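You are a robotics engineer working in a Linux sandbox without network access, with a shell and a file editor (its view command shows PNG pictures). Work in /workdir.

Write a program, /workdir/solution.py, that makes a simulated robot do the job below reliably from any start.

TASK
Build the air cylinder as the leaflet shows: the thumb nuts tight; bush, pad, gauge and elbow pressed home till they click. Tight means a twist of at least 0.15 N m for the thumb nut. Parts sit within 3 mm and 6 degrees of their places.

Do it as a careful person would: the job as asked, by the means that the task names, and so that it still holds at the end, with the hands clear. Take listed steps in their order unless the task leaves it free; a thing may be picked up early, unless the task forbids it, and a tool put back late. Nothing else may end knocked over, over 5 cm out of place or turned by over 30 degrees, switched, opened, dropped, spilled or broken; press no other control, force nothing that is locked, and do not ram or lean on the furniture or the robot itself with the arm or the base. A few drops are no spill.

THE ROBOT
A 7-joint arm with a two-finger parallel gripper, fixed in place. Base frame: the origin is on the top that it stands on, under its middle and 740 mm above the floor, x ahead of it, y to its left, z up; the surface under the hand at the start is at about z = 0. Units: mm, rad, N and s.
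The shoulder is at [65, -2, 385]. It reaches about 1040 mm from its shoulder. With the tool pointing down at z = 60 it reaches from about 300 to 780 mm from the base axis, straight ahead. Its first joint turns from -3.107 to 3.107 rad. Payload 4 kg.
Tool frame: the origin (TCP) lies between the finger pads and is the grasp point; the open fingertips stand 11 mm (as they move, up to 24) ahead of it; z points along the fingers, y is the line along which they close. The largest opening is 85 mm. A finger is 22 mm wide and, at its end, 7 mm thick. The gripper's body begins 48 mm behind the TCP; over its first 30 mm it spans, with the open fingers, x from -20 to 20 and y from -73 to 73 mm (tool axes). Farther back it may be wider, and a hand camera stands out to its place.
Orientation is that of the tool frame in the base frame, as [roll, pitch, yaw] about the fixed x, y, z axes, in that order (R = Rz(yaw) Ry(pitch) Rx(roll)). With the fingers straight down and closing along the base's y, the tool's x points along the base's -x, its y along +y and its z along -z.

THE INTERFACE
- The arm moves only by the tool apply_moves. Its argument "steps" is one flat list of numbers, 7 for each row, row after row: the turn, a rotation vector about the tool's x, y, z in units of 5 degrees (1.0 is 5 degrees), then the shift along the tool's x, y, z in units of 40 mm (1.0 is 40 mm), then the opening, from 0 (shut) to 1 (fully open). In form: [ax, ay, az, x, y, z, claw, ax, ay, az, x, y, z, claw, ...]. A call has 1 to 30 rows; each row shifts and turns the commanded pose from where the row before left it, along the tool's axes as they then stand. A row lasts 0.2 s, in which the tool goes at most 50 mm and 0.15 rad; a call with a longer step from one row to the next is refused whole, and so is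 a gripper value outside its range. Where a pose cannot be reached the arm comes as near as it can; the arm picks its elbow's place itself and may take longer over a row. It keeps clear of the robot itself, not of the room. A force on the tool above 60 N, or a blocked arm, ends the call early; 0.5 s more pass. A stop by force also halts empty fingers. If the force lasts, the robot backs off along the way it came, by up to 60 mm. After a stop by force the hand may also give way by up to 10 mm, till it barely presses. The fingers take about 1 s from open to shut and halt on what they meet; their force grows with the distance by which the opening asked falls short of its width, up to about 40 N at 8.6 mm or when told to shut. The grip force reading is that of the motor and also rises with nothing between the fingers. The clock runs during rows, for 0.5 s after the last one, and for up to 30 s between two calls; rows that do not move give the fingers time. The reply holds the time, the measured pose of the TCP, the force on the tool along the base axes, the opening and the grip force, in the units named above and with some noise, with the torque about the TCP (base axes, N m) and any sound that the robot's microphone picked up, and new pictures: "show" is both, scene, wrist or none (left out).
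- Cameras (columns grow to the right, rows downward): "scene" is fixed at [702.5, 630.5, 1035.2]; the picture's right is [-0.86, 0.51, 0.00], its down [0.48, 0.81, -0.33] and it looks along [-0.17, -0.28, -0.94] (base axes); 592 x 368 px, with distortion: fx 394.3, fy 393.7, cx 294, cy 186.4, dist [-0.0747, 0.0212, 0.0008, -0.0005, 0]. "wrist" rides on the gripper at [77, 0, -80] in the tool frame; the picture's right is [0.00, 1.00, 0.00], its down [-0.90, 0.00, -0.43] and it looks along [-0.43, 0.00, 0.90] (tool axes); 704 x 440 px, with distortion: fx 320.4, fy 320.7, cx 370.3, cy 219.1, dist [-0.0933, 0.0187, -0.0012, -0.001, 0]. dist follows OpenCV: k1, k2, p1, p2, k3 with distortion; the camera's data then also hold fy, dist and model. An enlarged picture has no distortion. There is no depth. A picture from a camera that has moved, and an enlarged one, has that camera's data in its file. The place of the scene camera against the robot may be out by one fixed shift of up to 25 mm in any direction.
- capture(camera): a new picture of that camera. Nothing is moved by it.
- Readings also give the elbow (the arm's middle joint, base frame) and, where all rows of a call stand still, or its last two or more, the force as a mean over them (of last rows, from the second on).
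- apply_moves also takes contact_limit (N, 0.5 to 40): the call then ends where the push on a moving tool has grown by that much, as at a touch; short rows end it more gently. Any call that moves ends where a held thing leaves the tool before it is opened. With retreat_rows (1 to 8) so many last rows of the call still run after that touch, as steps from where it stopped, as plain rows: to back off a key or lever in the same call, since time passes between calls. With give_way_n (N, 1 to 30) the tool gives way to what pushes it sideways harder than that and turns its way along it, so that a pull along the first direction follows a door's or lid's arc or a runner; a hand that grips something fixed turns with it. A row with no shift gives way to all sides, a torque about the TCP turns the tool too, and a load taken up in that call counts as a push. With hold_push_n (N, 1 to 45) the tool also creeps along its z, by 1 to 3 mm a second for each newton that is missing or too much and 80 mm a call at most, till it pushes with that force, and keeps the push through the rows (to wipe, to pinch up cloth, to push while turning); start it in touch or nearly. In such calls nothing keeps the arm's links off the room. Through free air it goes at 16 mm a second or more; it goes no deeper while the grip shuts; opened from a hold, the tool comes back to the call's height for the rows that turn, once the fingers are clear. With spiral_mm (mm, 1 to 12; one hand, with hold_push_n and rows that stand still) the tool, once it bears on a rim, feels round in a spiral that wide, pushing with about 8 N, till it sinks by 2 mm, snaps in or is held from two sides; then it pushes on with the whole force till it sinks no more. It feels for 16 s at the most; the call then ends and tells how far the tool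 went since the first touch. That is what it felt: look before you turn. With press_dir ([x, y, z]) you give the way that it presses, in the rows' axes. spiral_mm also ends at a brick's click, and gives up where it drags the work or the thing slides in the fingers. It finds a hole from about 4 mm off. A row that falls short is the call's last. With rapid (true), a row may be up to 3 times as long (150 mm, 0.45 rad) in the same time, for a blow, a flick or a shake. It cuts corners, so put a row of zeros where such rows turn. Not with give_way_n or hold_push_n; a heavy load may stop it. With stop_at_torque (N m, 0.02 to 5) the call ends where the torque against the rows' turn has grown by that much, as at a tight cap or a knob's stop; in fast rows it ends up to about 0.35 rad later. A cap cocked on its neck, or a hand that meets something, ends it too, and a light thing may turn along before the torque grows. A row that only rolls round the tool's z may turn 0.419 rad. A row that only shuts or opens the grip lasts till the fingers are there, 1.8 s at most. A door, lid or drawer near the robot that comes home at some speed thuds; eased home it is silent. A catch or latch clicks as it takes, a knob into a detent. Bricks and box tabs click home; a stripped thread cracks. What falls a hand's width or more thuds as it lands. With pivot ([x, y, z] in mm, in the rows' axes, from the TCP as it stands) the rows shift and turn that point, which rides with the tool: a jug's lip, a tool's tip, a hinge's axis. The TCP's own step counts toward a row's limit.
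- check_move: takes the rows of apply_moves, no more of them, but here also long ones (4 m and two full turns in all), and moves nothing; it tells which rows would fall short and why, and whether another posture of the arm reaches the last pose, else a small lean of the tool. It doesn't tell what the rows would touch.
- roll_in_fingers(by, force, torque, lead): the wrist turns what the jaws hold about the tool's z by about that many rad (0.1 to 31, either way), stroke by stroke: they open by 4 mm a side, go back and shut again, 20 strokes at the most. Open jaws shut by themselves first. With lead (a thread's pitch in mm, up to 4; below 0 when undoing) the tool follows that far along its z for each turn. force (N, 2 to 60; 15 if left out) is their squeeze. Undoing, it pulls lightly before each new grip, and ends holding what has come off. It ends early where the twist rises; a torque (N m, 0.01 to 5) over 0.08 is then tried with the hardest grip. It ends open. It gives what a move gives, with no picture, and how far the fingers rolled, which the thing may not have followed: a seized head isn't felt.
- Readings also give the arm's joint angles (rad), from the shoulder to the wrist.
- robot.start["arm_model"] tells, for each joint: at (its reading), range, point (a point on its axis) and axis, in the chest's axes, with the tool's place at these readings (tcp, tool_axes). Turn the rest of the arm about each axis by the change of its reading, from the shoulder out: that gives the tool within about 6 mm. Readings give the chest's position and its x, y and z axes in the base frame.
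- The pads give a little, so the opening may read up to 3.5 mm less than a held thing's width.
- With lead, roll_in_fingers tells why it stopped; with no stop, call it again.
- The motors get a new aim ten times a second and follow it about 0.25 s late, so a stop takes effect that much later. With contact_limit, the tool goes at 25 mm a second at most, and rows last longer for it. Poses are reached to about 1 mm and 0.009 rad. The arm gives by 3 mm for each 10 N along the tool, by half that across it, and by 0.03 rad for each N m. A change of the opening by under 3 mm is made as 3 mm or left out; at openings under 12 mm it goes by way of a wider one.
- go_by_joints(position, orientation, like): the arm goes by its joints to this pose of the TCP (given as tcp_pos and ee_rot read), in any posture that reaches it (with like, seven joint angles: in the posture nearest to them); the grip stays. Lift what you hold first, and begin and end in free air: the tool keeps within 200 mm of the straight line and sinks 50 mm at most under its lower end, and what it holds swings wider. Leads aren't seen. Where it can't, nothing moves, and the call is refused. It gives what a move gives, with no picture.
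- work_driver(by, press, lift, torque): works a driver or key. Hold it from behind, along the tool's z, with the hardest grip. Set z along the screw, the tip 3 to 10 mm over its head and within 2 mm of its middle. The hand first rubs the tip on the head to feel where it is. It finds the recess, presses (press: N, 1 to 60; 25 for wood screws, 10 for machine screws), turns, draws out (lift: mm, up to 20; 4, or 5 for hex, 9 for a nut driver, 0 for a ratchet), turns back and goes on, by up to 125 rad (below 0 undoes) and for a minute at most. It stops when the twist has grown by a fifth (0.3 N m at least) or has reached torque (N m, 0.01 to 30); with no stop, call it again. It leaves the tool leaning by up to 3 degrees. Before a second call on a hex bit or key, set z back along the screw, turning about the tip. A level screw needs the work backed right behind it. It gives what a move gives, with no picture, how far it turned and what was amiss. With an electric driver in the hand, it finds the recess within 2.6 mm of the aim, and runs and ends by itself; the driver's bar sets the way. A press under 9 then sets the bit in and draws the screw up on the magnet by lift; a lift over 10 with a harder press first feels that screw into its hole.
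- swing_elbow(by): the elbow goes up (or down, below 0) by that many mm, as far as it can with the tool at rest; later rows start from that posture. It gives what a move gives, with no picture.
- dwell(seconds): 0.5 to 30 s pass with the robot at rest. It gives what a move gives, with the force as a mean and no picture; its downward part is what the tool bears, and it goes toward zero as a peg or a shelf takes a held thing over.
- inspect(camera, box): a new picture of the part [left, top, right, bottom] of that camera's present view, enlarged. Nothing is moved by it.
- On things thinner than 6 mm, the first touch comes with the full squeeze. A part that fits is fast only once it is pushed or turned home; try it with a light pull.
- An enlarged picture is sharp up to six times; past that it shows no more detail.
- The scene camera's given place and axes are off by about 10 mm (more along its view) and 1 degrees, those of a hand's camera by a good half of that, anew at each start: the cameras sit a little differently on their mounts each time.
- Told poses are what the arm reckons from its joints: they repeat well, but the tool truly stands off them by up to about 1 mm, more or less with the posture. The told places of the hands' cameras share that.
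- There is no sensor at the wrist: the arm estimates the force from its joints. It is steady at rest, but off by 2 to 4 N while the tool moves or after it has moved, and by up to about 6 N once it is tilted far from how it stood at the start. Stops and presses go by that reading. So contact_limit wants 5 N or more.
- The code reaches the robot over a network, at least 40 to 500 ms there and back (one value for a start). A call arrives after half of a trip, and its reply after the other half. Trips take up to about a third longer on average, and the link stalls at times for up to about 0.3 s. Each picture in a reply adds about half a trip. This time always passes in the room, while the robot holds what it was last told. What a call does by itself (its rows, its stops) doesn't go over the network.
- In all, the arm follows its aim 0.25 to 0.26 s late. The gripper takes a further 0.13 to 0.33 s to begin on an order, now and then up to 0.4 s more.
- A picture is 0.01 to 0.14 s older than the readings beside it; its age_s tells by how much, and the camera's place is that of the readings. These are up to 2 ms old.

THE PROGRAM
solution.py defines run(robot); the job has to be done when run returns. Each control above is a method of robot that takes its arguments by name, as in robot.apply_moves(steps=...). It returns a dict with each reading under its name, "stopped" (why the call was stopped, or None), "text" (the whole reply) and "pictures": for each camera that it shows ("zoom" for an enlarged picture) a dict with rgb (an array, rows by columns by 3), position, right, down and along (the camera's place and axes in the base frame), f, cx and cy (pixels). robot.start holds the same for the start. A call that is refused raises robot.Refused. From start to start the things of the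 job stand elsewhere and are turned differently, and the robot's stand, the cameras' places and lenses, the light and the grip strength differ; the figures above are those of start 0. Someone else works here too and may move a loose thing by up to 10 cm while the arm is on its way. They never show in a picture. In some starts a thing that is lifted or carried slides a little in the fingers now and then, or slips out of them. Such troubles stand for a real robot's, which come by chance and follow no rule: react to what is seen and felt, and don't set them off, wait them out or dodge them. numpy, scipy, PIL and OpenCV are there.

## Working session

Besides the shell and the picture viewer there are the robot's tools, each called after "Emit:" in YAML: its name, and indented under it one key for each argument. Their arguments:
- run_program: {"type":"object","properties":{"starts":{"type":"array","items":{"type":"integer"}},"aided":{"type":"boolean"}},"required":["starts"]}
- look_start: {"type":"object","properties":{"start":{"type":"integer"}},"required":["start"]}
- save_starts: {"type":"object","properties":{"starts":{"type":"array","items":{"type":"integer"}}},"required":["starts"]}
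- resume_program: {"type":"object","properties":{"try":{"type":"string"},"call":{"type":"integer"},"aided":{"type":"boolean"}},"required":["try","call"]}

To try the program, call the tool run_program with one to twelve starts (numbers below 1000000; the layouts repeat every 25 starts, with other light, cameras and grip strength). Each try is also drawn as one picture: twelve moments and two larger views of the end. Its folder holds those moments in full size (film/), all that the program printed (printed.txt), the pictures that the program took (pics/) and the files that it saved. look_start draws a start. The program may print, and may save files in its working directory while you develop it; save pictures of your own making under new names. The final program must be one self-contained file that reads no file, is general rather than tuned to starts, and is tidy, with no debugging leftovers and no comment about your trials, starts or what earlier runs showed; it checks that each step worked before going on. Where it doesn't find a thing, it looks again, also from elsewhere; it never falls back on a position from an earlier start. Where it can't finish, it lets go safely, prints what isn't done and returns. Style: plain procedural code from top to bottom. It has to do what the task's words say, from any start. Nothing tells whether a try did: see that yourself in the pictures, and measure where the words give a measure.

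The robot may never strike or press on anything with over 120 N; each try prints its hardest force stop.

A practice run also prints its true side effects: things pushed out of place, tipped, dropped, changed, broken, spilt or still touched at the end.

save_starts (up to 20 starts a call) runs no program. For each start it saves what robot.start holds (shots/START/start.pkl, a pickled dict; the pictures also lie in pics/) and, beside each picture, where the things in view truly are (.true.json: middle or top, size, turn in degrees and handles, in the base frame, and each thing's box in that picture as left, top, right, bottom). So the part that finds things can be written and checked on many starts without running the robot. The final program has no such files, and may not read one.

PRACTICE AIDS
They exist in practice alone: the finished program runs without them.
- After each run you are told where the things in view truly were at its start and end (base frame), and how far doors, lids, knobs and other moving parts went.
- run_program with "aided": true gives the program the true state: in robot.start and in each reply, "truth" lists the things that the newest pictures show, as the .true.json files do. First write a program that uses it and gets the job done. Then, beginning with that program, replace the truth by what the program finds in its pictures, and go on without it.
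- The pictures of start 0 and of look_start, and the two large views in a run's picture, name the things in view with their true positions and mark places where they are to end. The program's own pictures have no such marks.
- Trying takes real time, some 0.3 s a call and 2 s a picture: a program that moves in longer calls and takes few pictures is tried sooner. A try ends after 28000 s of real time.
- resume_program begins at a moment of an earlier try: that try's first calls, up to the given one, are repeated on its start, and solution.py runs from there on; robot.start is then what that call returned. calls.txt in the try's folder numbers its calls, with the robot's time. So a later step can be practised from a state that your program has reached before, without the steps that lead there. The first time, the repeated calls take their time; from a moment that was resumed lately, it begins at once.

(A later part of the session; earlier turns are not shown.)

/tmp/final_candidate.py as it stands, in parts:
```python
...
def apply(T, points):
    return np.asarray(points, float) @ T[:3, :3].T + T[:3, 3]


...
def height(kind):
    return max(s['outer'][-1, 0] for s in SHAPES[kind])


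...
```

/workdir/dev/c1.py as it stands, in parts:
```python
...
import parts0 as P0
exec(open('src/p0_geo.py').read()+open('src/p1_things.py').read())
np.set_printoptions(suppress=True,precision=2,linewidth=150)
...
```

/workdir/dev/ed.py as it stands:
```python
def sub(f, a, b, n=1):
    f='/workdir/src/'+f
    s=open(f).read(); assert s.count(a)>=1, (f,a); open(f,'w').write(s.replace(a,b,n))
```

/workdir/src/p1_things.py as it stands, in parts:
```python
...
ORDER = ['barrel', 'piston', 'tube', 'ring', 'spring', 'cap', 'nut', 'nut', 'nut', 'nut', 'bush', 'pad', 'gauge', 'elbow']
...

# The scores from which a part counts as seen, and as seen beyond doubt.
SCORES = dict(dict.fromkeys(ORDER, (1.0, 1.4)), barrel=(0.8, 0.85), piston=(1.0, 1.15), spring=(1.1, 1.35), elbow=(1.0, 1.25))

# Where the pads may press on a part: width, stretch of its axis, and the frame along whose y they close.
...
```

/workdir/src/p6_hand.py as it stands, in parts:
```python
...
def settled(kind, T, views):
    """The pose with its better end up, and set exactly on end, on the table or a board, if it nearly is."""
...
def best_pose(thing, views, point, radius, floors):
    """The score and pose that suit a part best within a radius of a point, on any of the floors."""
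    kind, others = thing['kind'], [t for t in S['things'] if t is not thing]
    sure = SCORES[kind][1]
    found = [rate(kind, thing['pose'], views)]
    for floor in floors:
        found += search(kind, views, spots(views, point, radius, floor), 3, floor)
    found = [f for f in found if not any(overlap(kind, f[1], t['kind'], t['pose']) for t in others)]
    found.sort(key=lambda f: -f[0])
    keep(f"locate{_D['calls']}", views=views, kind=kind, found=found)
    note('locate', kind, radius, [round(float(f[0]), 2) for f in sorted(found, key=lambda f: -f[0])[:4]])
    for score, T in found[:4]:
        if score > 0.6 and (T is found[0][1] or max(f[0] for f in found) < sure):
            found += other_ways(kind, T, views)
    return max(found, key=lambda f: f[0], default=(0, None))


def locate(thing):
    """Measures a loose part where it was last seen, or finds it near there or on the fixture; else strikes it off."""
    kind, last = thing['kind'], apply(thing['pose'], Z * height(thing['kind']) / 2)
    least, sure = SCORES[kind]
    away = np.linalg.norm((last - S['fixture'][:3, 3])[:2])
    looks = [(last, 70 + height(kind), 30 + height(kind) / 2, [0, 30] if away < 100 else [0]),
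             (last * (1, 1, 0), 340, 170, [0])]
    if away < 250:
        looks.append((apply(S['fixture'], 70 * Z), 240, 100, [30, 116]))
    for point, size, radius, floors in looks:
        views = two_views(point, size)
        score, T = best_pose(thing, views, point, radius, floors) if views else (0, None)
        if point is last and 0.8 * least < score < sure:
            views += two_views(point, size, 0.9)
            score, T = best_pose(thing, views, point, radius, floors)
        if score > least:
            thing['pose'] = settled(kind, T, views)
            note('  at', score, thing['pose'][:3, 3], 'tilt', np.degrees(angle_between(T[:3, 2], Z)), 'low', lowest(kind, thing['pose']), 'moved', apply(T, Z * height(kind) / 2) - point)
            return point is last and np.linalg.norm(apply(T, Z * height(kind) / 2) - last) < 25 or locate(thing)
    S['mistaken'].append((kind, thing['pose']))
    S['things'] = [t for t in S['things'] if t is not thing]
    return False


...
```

```bash
cd /workdir; cat > /tmp/e.py <<'E'
exec(open('/workdir/dev/ed.py').read())
sub('p1_things.py', """# The scores from which a part counts as seen, and as seen beyond doubt.
SCORES = dict(dict.fromkeys(ORDER, (1.0, 1.4)), barrel=(0.8, 0.85), piston=(1.0, 1.15), spring=(1.1, 1.35), elbow=(1.0, 1.25))
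""", """# The scores from which a find is worth a closer look, counts as the part, and is the part beyond doubt.
SCORES = dict(dict.fromkeys(ORDER, (1.0, 1.25, 1.4)), barrel=(0.8, 0.8, 0.85), piston=(1.0, 1.05, 1.15),
              spring=(1.05, 1.15, 1.35), elbow=(1.0, 1.0, 1.25))
""")
sub('p6_hand.py', "    sure = SCORES[kind][1]\n", "    sure = SCORES[kind][2]\n")
sub('p6_hand.py', "def locate(thing):", "def locate(thing, leads=4):")
sub('p6_hand.py', "    least, sure = SCORES[kind]\n", "    likely, seen, sure = SCORES[kind]\n")
sub('p6_hand.py', "0.8 * least < score < sure", "0.8 * likely < score < sure")
sub('p6_hand.py', """        if score > least:
            thing['pose'] = settled(kind, T, views)
""", """        there = score > likely and point is last and np.linalg.norm(apply(T, Z * height(kind) / 2) - last) < 25
        if score > (seen if there else likely) and (there or leads):
            thing['pose'] = settled(kind, T, views)
""")
sub('p6_hand.py', """            return point is last and np.linalg.norm(apply(T, Z * height(kind) / 2) - last) < 25 or locate(thing)
""", """            return there or locate(thing, leads - 1)
""")
E
python3 /tmp/e.py; grep -n "SCORES" src/*.py; sed -n '/^def locate/,/^def closest/p' src/p6_hand.py; grep -A1 "locate spring" runs/044_start3{49,74}/log.txt runs/045_start3{46,58}/log.txt | cut -c1-150
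```

```text
src/p1_things.py:52:SCORES = dict(dict.fromkeys(ORDER, (1.0, 1.25, 1.4)), barrel=(0.8, 0.8, 0.85), piston=(1.0, 1.05, 1.15),
src/p6_hand.py:34:    sure = SCORES[kind][2]
src/p6_hand.py:51:    likely, seen, sure = SCORES[kind]
def locate(thing, leads=4):
    """Measures a loose part where it was last seen, or finds it near there or on the fixture; else strikes it off."""
    kind, last = thing['kind'], apply(thing['pose'], Z * height(thing['kind']) / 2)
    likely, seen, sure = SCORES[kind]
    away = np.linalg.norm((last - S['fixture'][:3, 3])[:2])
    looks = [(last, 70 + height(kind), 30 + height(kind) / 2, [0, 30] if away < 100 else [0]),
             (last * (1, 1, 0), 340, 170, [0])]
    if away < 250:
        looks.append((apply(S['fixture'], 70 * Z), 240, 100, [30, 116]))
    for point, size, radius, floors in looks:
        views = two_views(point, size)
        score, T = best_pose(thing, views, point, radius, floors) if views else (0, None)
        if point is last and 0.8 * likely < score < sure:
            views += two_views(point, size, 0.9)
            score, T = best_pose(thing, views, point, radius, floors)
        there = score > likely and point is last and np.linalg.norm(apply(T, Z * height(kind) / 2) - last) < 25
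        if score > (seen if there else likely) and (there or leads):
            thing['pose'] = settled(kind, T, views)
            note('  at', score, thing['pose'][:3, 3], 'tilt', np.degrees(angle_between(T[:3, 2], Z)), 'low', lowest(kind, thing['pose']), 'moved', apply(T, Z * height(kind) / 2) - point)
            return there or locate(thing, leads - 1)
    S['mistaken'].append((kind, thing['pose']))
    S['things'] = [t for t in S['things'] if t is not thing]
    return False


def closest_fit(view, kind, grip, poses, slack, pivot):
runs/044_start349/log.txt:[168 354s] locate spring 50.80 [0.77, 0.72, 0.69, 0.67]
runs/044_start349/log.txt:[172 360s] locate spring 170 [0.74, 0.71, 0.7, 0.68]
runs/044_start349/log.txt:[176 368s] locate spring 100 [0.71, 0.62, 0.59, 0.52]
runs/044_start349/log.txt-[202 418s]     no route
--
runs/044_start349/log.txt:[231 500s] locate spring 50.80 [0.84, 0.78, 0.77, 0.74]
runs/044_start349/log.txt-[232 504s]     no route
--
runs/044_start349/log.txt:[241 537s] locate spring 170 [0.71, 0.67, 0.66, 0.65]
runs/044_start349/log.txt-[271 602s]     no route
--
runs/044_start349/log.txt:[297 682s] locate spring 50.80 [1.36, 1.34, 1.3]
runs/044_start349/log.txt-[297 682s]   at 1.40 [382.7 201.7  16.4] tilt 90.99 low 0.52 moved [ 1.  -0.5 -1.1]
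--
runs/044_start374/log.txt:[177 377s] locate spring 50.80 [1.06, 0.88, 0.88, 0.87]
runs/044_start374/log.txt:[181 385s] locate spring 50.80 [0.86, 0.85, 0.81, 0.69]
runs/044_start374/log.txt:[185 396s] locate spring 170 [0.76, 0.76, 0.76, 0.74]
runs/044_start374/log.txt:[189 405s] locate spring 100 [0.73, 0.64, 0.63, 0.63]
runs/044_start374/log.txt-[215 456s]     no route
--
runs/044_start374/log.txt:[233 508s] locate spring 50.80 [1.53, 1.43, 1.2]
runs/044_start374/log.txt-[233 508s]   at 1.53 [381.9 202.3  16.9] tilt 90.43 low 1.14 moved [ 0.  -1.5 -0. ]
--
runs/045_start346/log.txt:[239 542s] locate spring 50.80 [1.8, 1.77, 1.77]
runs/045_start346/log.txt-[239 542s]   at 1.82 [614.1 -16.6   0. ] tilt 0.96 low 1.20 moved [0.1 0.4 1. ]
--
runs/045_start346/log.txt:[253 584s] locate spring 50.80 [1.7, 1.64]
runs/045_start346/log.txt-[253 584s]   at 1.70 [613.8 -17.4   0. ] tilt 0.52 low 1.20 moved [-0.2 -1.8  0.4]
--
runs/045_start358/log.txt:[160 347s] locate spring 50.80 [1.56, 1.54, 1.53]
runs/045_start358/log.txt-[160 347s]   at 1.56 [421.3 -11.7   9. ] tilt 0.31 low 10.20 moved [-0.6  0.  -0.2]
--
runs/045_start358/log.txt:[172 371s] locate spring 50.80 [1.67, 1.65, 0.64, 0.49]
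runs/045_start358/log.txt-[172 371s]   at 1.67 [400.2  35.6  26.6] tilt 90.12 low 10.76 moved [-20.5  28.7   5.9]
runs/045_start358/log.txt:[176 381s] locate spring 50.80 [1.58, 1.53, 1.52, 0.97]
runs/045_start358/log.txt-[176 381s]   at 1.58 [399.9  34.9  26.3] tilt 90.49 low 10.46 moved [-0.1 -0.6 -0.2]
```

```bash
cd /workdir; ls; wc -l src/*
```

```text
build.py
data
dev
pics
runs
shots
solution.py
src
start0
   212 src/p0_geo.py
    94 src/p1_things.py
   334 src/p2_arm.py
   281 src/p3_see.py
   316 src/p4_find.py
   296 src/p5_plan.py
   392 src/p6_hand.py
   200 src/p9_run.py
  2125 total
```

```bash
cd /workdir; cat src/p4_find.py; grep "stock spring" runs/044_start3{49,74}/log.txt
```

```text
# ---------------------------------------------------------------- finding the fixture

def ground_points(view, rows, columns, level):
    """Where pixels of a coarse picture lie, if they show something at that height."""
    small, eye = coarse(view), camera(view)
    rays = np.c_[np.c_[columns, rows] - small['centre'], np.full(len(rows), small['f'])] @ eye[:3, :3].T
    return eye[:3, 3] + rays * ((level - eye[2, 3]) / rays[:, 2].clip(None, -1))[:, None]


def spot_fixture(view):
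    """Searches one picture for the fixture; returns its pose and how well the edges agree."""
    steel = S['odds'][NAMES.index('steel')][coarse(view)['code']].astype(np.float32)
    spots = ground_points(view, *np.nonzero(cv2.blur(steel, (25, 25)) > -0.2), 30)
    spots = np.unique(np.round(spots[:, :2] / 9), axis=0) * 9
    if len(spots) < 4:
        return np.eye(4), 0.0
    best = []
    for yaw in np.arange(20) * PI / 20:
        poses = np.tile(spin(Z, yaw), (len(spots), 1, 1))
        poses[:, :2, 3] = spots
        best += list(poses[np.argsort(-merit('fixture', poses, [view]))[:2]])
    poses, _ = climb('fixture', np.array(best), [view], (5, 5, 5), (0, 0, 0.08), rounds=10)
    return max((fit([view], SHAPES['fixture'], T, (9, 9, 15, 0.01, 0.01, 0.1)) for T in poses[:3]), key=lambda f: f[1])


def find_fixture(scene):
    """Looks round the middle of the scene camera's view till the fixture is seen."""
    centre = scene['position'] - scene['along'] * scene['position'][2] / scene['along'][2]
    eye = centre + 500 * unit(Z - scene['along'])
    for offset in [np.zeros(3), *230 * circle(6)]:
        point = centre + offset
        if look_from(point, eye - point, np.linalg.norm(eye - point)):
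            view = picture(point, 460)
            if learn_colours([view]):
                T, agreement = spot_fixture(view)
                note('fixture', T[:3, 3], agreement)
                if agreement > 0.5:
                    return T
    raise RuntimeError('the fixture was not found')


def reconcile(views, sightings, T):
    """The camera's place on the hand and the fixture's pose that best explain how the camera saw the fixture each time."""
    def poses(x):
        return S['told mount'] @ frame(x[:3], x[3:6] / 100), T @ frame(x[6:9], Z * x[9] / 100)

    def misfit(x):
        mount, fixture = poses(x)
        offs = [inv(fixture) @ view['tool'] @ mount @ seen for view, seen in zip(views, sightings)]
        errors = [np.r_[apply(off, 30 * Z) - 30 * Z, turn_of(off)] / (0.5, 0.5, 0.8, 0.003, 0.003, 0.0015) for off in offs]
        return np.concatenate([x[:6] / (5, 5, 10, 0.8, 0.8, 0.8), *errors])

    return poses(least_squares(misfit, np.zeros(10), loss='soft_l1', f_scale=2).x)


def calibrate(T):
    """Measures the fixture from all round, which also gives the camera's true place on the hand."""
    views, sightings = [], []
    for roll, way in zip((-2, -2, 0, 0, 2, 2)[::1 if S['joints'][6] < 0 else -1], circle(6)[[0, 3, 1, 4, 2, 5]]):
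        point = apply(T, (0, 0, 40))
        if not look_from(point, Z + 0.4 * way, 330, roll):
            continue
        view = picture(point, 230)
        own = climb('fixture', np.array([T] * 6), [view], (3, 3, 5) if len(views) > 2 else (7, 7, 9), (0, 0, 0.02), 12)[0][0]
        for _ in range(2):
            own, agreement = fit([view], SHAPES['fixture'], own, (9, 9, 15, 0.01, 0.01, 0.05))
        note('view', own[:3, 3], agreement)
        if agreement > 0.5:
            views.append(view)
            sightings.append(inv(camera(view)) @ own)
            S['mount'], T = reconcile(views, sightings, upright(own))
    if len(views) < 4:
        raise RuntimeError('the fixture could not be measured')
    return T, views


def upright(T):
    return frame(T[:3, 3], Z * heading(T[:3, 0]))


def facing_leaflet(T, scene):
    """Of the fixture's two ways round, the one that has the white leaflet behind it in the scene picture."""
    face = np.array([(x, 245 + 0.4 * z, z) for x in range(-180, 181, 20) for z in range(10, 200, 20)])
    lens = dict(f=scene['f'], centre=(scene['cx'], scene['cy']))

    def whiteness(U):
        uv = project(lens, apply(inv(camera_pose(scene)) @ U, face)).astype(np.float32)
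        return cv2.remap(scene['rgb'], uv[None], None, cv2.INTER_NEAREST).min(2).mean()

    note('white', whiteness(T), whiteness(T @ spin(Z, PI)))
    return max(T, T @ spin(Z, PI), key=whiteness)


def facing_ports(T, views):
    """Of the fixture's two ways round, the one with the narrower port on the left."""
    ports = [s for s in SHAPES['fixture'] if s['colour'] == 'black']

    def agreement(U):
        return fit(views, ports, U, [1e-3] * 6, spans=(0.6,), screens=moved(SHAPES['fixture'], U))[1]

    note('ports', agreement(T), agreement(T @ spin(Z, PI)))
    return T @ spin(Z, PI) if agreement(T @ spin(Z, PI)) > agreement(T) + 0.15 else T


def furnish(T):
    """Notes the fixture's pose, and with it the leaflet and the wall behind it."""
    wall = [(x, WALL, z) for x in range(-900, 900, 30) for z in range(0, 900, 30)]
    S['fixture'], S['room'] = T, np.vstack([skin(STAND, 12)[0], apply(T, np.vstack([skin(LEAFLET, 14)[0], wall]))])


# ---------------------------------------------------------------- finding the parts

def survey(skew=0.0):
    """Pictures of the work area, each patch of it from two sides; with a skew, from other sides and up to the wall."""
    T, views = S['fixture'], []
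    patches = [(x, y) for y, xs in ((-190, (-390, -130, 130, 390)), (110, (390, 130, -130, -390))) for x in xs]
    patches += [(-380, 300), (380, 300)] if skew else []
    for (x, y), side in itertools.product(patches, (0, 1)):
        point = apply(T, (x, y, 0))
        wish = T[:3, :3] @ (Z + 0.4 * spin(Z, skew + (-0.5, -2.6)[side])[:3, 0])
        if np.linalg.norm(point) > 140 and look_from(point, wish, 470):
            views.append(picture(point, 340))
    return views


def paint_odds(points, views):
    """For each paint, its mean odds at the points over the pictures; and how many pictures show each point."""
    total, count = np.zeros((len(NAMES), len(points)), np.float32), np.zeros(len(points))
    for view in views:
        code = coarse(view)['code'][pixels(coarse(view), apply(inv(camera(view)), points))]
        k = np.flatnonzero(code != UNSEEN)
        total[:, k] += S['odds'][:, code[k]]
        count[k] += 1
    return total / count.clip(1), count


def floor_plan(centre, radius):
    """A 4 mm grid over the table, as far as it lies within a radius of a centre."""
    xs, ys = np.arange(-640, 640, 4.0), np.arange(FRONT_EDGE, WALL + 30, 4.0)
    x, y, _ = apply(inv(S['fixture']), centre)
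    plan = np.stack(np.meshgrid(xs[abs(xs - x) < radius], ys[abs(ys - y) < radius], 0, indexing='ij'), -1)[:, :, 0]
    return apply(S['fixture'], plan)


def spots(views, centre, radius, floor=0):
    """Places where something stands out from the table and the boards, and by how much each paint does there."""
    plan, found = floor_plan(centre, radius), []
    for level in (6, 16, 26):
        points = plan.reshape(-1, 3) + (floor + level) * Z
        odds, count = paint_odds(points, views)
        odds = (odds * count / (count + 0.4)).reshape(-1, *plan.shape[:2]).astype(np.float32)
        odds = np.array([cv2.blur(o, (2, 2)) - cv2.blur(o.clip(0), (25, 25)) for o in odds]).reshape(len(NAMES), -1)
        k = odds[2:].max(0) > 0.1
        for s in moved([*LEAFLET, *SHAPES['fixture'][1:4]], S['fixture']):
            k &= ~inside(s, apply(inv(s['pose']), points), -4)
        found.append(np.c_[points[k], odds.T[k]])
    return np.vstack(found)


def rest_poses(kind, count, floor):
    """Random ways in which the thing may stand or lie, on a floor or on a board."""
    dice = S['dice']
    yaw, tilt, roll = dice.uniform(0, (2 * PI, PI, 2 * PI), (count, 3)).T
    usual = dice.random(count) < 0.75
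    tilt[usual], roll[usual] = np.radians(dice.choice(RESTS[kind], usual.sum())), dice.choice([0, PI], usual.sum())
    poses = np.tile(np.eye(4), (count, 1, 1))
    poses[:, :3, :3] = turns(np.outer(yaw, Z)) @ turns(np.outer(tilt, Y)) @ turns(np.outer(roll, Z))
    poses[:, 2, 3] = (floor or dice.choice([0, 0, BOARD], count)) - (poses[:, 2, :3] @ cloud(kind)[::3].T).min(1)
    return poses


def guesses(kind, views, places, effort, floor):
    """The best of many random poses that put a painted piece of the part where that paint was seen."""
    points, _, owner = skin(SHAPES[kind][:3 if kind == 'piston' else None], 3)
    paints = np.array([NAMES.index(s['colour']) for s in SHAPES[kind]])[owner]
    best, count = [], effort * (1200 if kind == 'piston' else 400)
    for paint in np.unique(paints):
        odds, surface = places[:, 3 + paint], points[paints == paint]
        free = odds > 0.1
        for _ in range((30 // len(np.unique(paints)) + 5) * min(effort, 2)):
            if not free.any():
                break
            peak = places[np.flatnonzero(free)[odds[free].argmax()], :3]
            near = free & (np.linalg.norm(places[:, :2] - peak[:2], axis=1) < 25)
            free &= ~near
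            poses = rest_poses(kind, count, floor)
            anchors = S['dice'].choice(places[near, :3], count, p=odds[near] ** 2 / (odds[near] ** 2).sum())
            pieces = S['dice'].choice(surface, (count, 8)) @ poses[:, :3, :3].transpose(0, 2, 1)
            level = abs(pieces[..., 2] + poses[:, 2, 3:] - anchors[:, 2:]).argmin(1)
            poses[:, :2, 3] = (anchors - pieces[np.arange(count), level])[:, :2]
            best += list(poses[np.argsort(-merit(kind, poses, facing(views, peak)[:3]))[:6 * effort]])
    return np.array(best).reshape(-1, 4, 4)


def search(kind, views, places, effort=1, floor=0):
    """Likely poses of a part among the places, best first, each with a score."""
    poses, found = guesses(kind, views, places, effort, floor), []
    if not len(poses):
        return []
    axes = [0, 1, 2] if kind == 'elbow' else [2]
    poses, _ = climb(kind, poses[np.argsort(-merit(kind, poses, views))[:100]], views, (4, 4, 2), [0.25] * 3, 5, 16)
    for T, value in zip(*climb(kind, poses[:30], views, (2, 2, 2), [0.25] * 3, 10, 20)):
        twin = any(overlap(kind, T, kind, U) and (inv(T) @ U).diagonal()[axes].min() > 0.9 for _, U in found)
        if value > 0.3 and -4 < lowest(kind, T) - floor < 14 and not twin and len(found) < 12:
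            found.append(rate(kind, T, views))
    return sorted(found, key=lambda f: -f[0])


def other_ways(kind, T, views):
    """The likeliest ways in which a part that was seen at about the pose T may rest there, each with a score."""
    body, found = cloud(kind), []
    centre, floors = apply(T, body.mean(0)), (0, BOARD) if lowest(kind, T) < 14 else (lowest(kind, T),)
    rolls = dict(elbow=np.arange(12) * PI / 6, cap=[0, PI / 4]).get(kind, [0])
    for tilt in np.radians(sorted(set(RESTS[kind]))):
        poses = [spin(Z, yaw) @ spin(Y, tilt) @ spin(Z, roll) for yaw in np.arange(24) * PI / 12 for roll in rolls]
        poses = np.array([placed(R, (centre - apply(R, body.mean(0))) * (1, 1, 0) + (floor - lowest(kind, R)) * Z)
                          for R in poses for floor in floors])
        poses, _ = climb(kind, poses[np.argsort(-merit(kind, poses, views))[:48]], views, (2, 2, 2), (0.04, 0.04, 0.12), 6, 16)
        found += [rate(kind, U, views) for U in poses[:2]]
    return found


def rate(kind, T, views):
    """Refines a part's pose and scores it; a part that is really there scores over 1.

    A spring on its side mirrors the table and shows few edges, so it is judged by the gleam on its wire.
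    From above, the head of an upturned part passes for an upright one, so a pose with the stem up is favoured."""
    views = facing(views, apply(T, middle(kind)))
    T, agreement = fit(views, SHAPES[kind], T, (2, 2, 2, 0.1, 0.1, 0.1), middle(kind))
    if kind == 'spring' and abs(T[2, 2]) < 0.95:
        poses = np.array([T @ frame(by * Z, turn * Z) for by in np.arange(-6, 7, 1.5) for turn in np.arange(12) * PI / 6])
        poses = poses[np.argsort(-gleam(kind, poses, views))[:8]]
        T, agreement = (best[0] for best in climb(kind, poses, views, [1.5] * 3, [0.1] * 3, judge=gleam))
    bias = 0.2 * (kind in ('nut', 'bush', 'pad') and T[2, 2] < -0.95) - 0.1 * max(0, -2 - lowest(kind, T))
    return merit(kind, T[None], views)[0] + agreement * (1 if len(views) > 1 else 0.4) + bias, T


def facing(views, point):
    """The pictures that show a point."""
    return [v for v in views if coarse(v)['code'][pixels(coarse(v), apply(inv(camera(v)), point))] != UNSEEN]


def overlap(kind, T, other, U):
    """Whether two things would take up the same room."""
    if np.linalg.norm(apply(T, middle(kind)) - apply(U, middle(other))) > 130:
        return False
    return any(np.any([inside(dict(s, bore=None), apply(inv(B @ s['pose']) @ A, cloud(a)), -0.5)
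                       for s in SHAPES[b]], 0).mean() > 0.2 for a, A, b, B in ((kind, T, other, U), (other, U, kind, T)))


def take_stock(views, radius=540):
    """Finds all the parts that are still loose, and maps what else stands on the table."""
    places = spots(views, apply(S['fixture'], -200 * Y), radius)
    S['things'] = [t for t in S['things'] if t['fitted']]
    wanted, offers = list(ORDER), []
    for thing in S['things'][1:]:
        wanted.remove(thing['kind'])
    for kind in dict.fromkeys(wanted):
        found = search(kind, views, places)
        if sum(score > 1.3 for score, _ in found) < wanted.count(kind):
            found += search(kind, views, places, 3)
        offers += [(score, kind, T) for score, T in found if not any(
            other == kind and overlap(kind, T, kind, U) for other, U in S['mistaken'])]
    for score, kind, T in sorted(offers, key=lambda offer: -offer[0]):
        if score > 0.8 and kind in wanted and not any(overlap(kind, T, t['kind'], t['pose']) for t in S['things']):
            S['things'].append(dict(kind=kind, pose=T, fitted=False))
            wanted.remove(kind)
            note('stock', kind, score, apply(T, middle(kind)), np.degrees(angle_between(T[:3, 2], Z)))
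    map_clutter(views)


def ground_classes(view):
    """Each pixel as table (0), wooden top (1), board (2), something else (3), something pale (4) or of no account (5)."""
    small = coarse(view)
    table, wood, board, steel = (S['odds'][NAMES.index(name)][small['code']] for name in ('table', 'wood', 'board', 'steel'))
    grey = (small['code'] // 64 % 64).astype(np.uint8)
    bright = grey > 1.25 * cv2.medianBlur(grey, 31) + 1
    tests = [small['code'] == UNSEEN, (steel > -0.5) | bright, table > -0.7, board > -0.9, wood > 1]
    classes = np.select(tests, [5, 4, 0, 2, 1], 3).astype(np.uint8)
    known = [s for t in S['things'] for s in moved(SHAPES[t['kind']], t['pose'])] + STAND
    for s in known:
        if len(s['outer']) > 1:
            P = apply(inv(camera(view)) @ s['pose'], skin([dict(s, pose=np.eye(4))], 1 + np.ptp(bounds(s)) / 12)[0])
            if P[:, 2].min() > 30:
                hull = cv2.convexHull(project(small, P).astype(np.int32))
                cv2.polylines(cv2.fillConvexPoly(classes, hull, 5), [hull], True, 5, 9)
    return classes


def map_clutter(views):
    """Notes points on the boards and on whatever no picture sees past, and the places where the table is bare."""
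    plan, classes = floor_plan(apply(S['fixture'], -200 * Y), 540), [ground_classes(view) for view in views]

    def votes(points):
        seen = [c[pixels(coarse(v), apply(inv(camera(v)), points))] for v, c in zip(views, classes)]
        return [(np.array(seen) == number).sum(0) for number in range(5)]

    def tidy(mask, operation, size):
        return cv2.morphologyEx(mask.astype(np.uint8), operation, np.ones((size, size))) > 0

    table, wood, *others = votes(plan + BOARD * Z)
    bare = tidy(table >= wood + sum(others), cv2.MORPH_CLOSE, 3) & tidy(table > 0, cv2.MORPH_CLOSE, 15)
    heights = np.uint16(BOARD) * tidy(tidy(sum(others) > 4 * (table + wood), cv2.MORPH_OPEN, 5), cv2.MORPH_CLOSE, 7)
    standing, levels = np.ones(heights.shape, bool), [*range(14, 50, 4), *range(50, 290, 8)]
    for level in levels:
        table, wood, board, other, pale = votes(plan + level * Z)
        standing &= other + pale >= np.maximum(2 * (table + wood + board) + (2 if level <= 50 else 0), 5 * (table + wood))
        if level == 50:
            by_wall = apply(inv(S['fixture']), plan)[..., 1] > 150
            standing = tidy(tidy(standing & by_wall & (pale > other), cv2.MORPH_OPEN, 3), cv2.MORPH_CLOSE, 31)
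        heights[standing] = level
    sunk = cv2.erode(heights, np.ones((3, 3)))
    S['clutter'] = np.vstack([plan[(heights == z) | (heights > z) & (sunk < z)] + z * Z for z in [BOARD, *levels]])
    S['bare'] = plan[tidy(bare, cv2.MORPH_ERODE, 21) & (apply(inv(S['fixture']), plan)[..., 1] > FRONT_EDGE + 140)]


runs/044_start349/log.txt:[53 126s] stock spring 0.96 [462.6 508.4  22.6] 114.15
runs/044_start349/log.txt:[214 448s] stock spring 0.92 [-175.5  293.1   38. ] 119.66
runs/044_start349/log.txt:[293 664s] stock spring 1.15 [380.6 181.4  17.8] 89.06
runs/044_start374/log.txt:[55 132s] stock spring 1.10 [460.9 505.4  28.9] 67.11
runs/044_start374/log.txt:[229 491s] stock spring 1.49 [380.3 183.   17.1] 89.60
```

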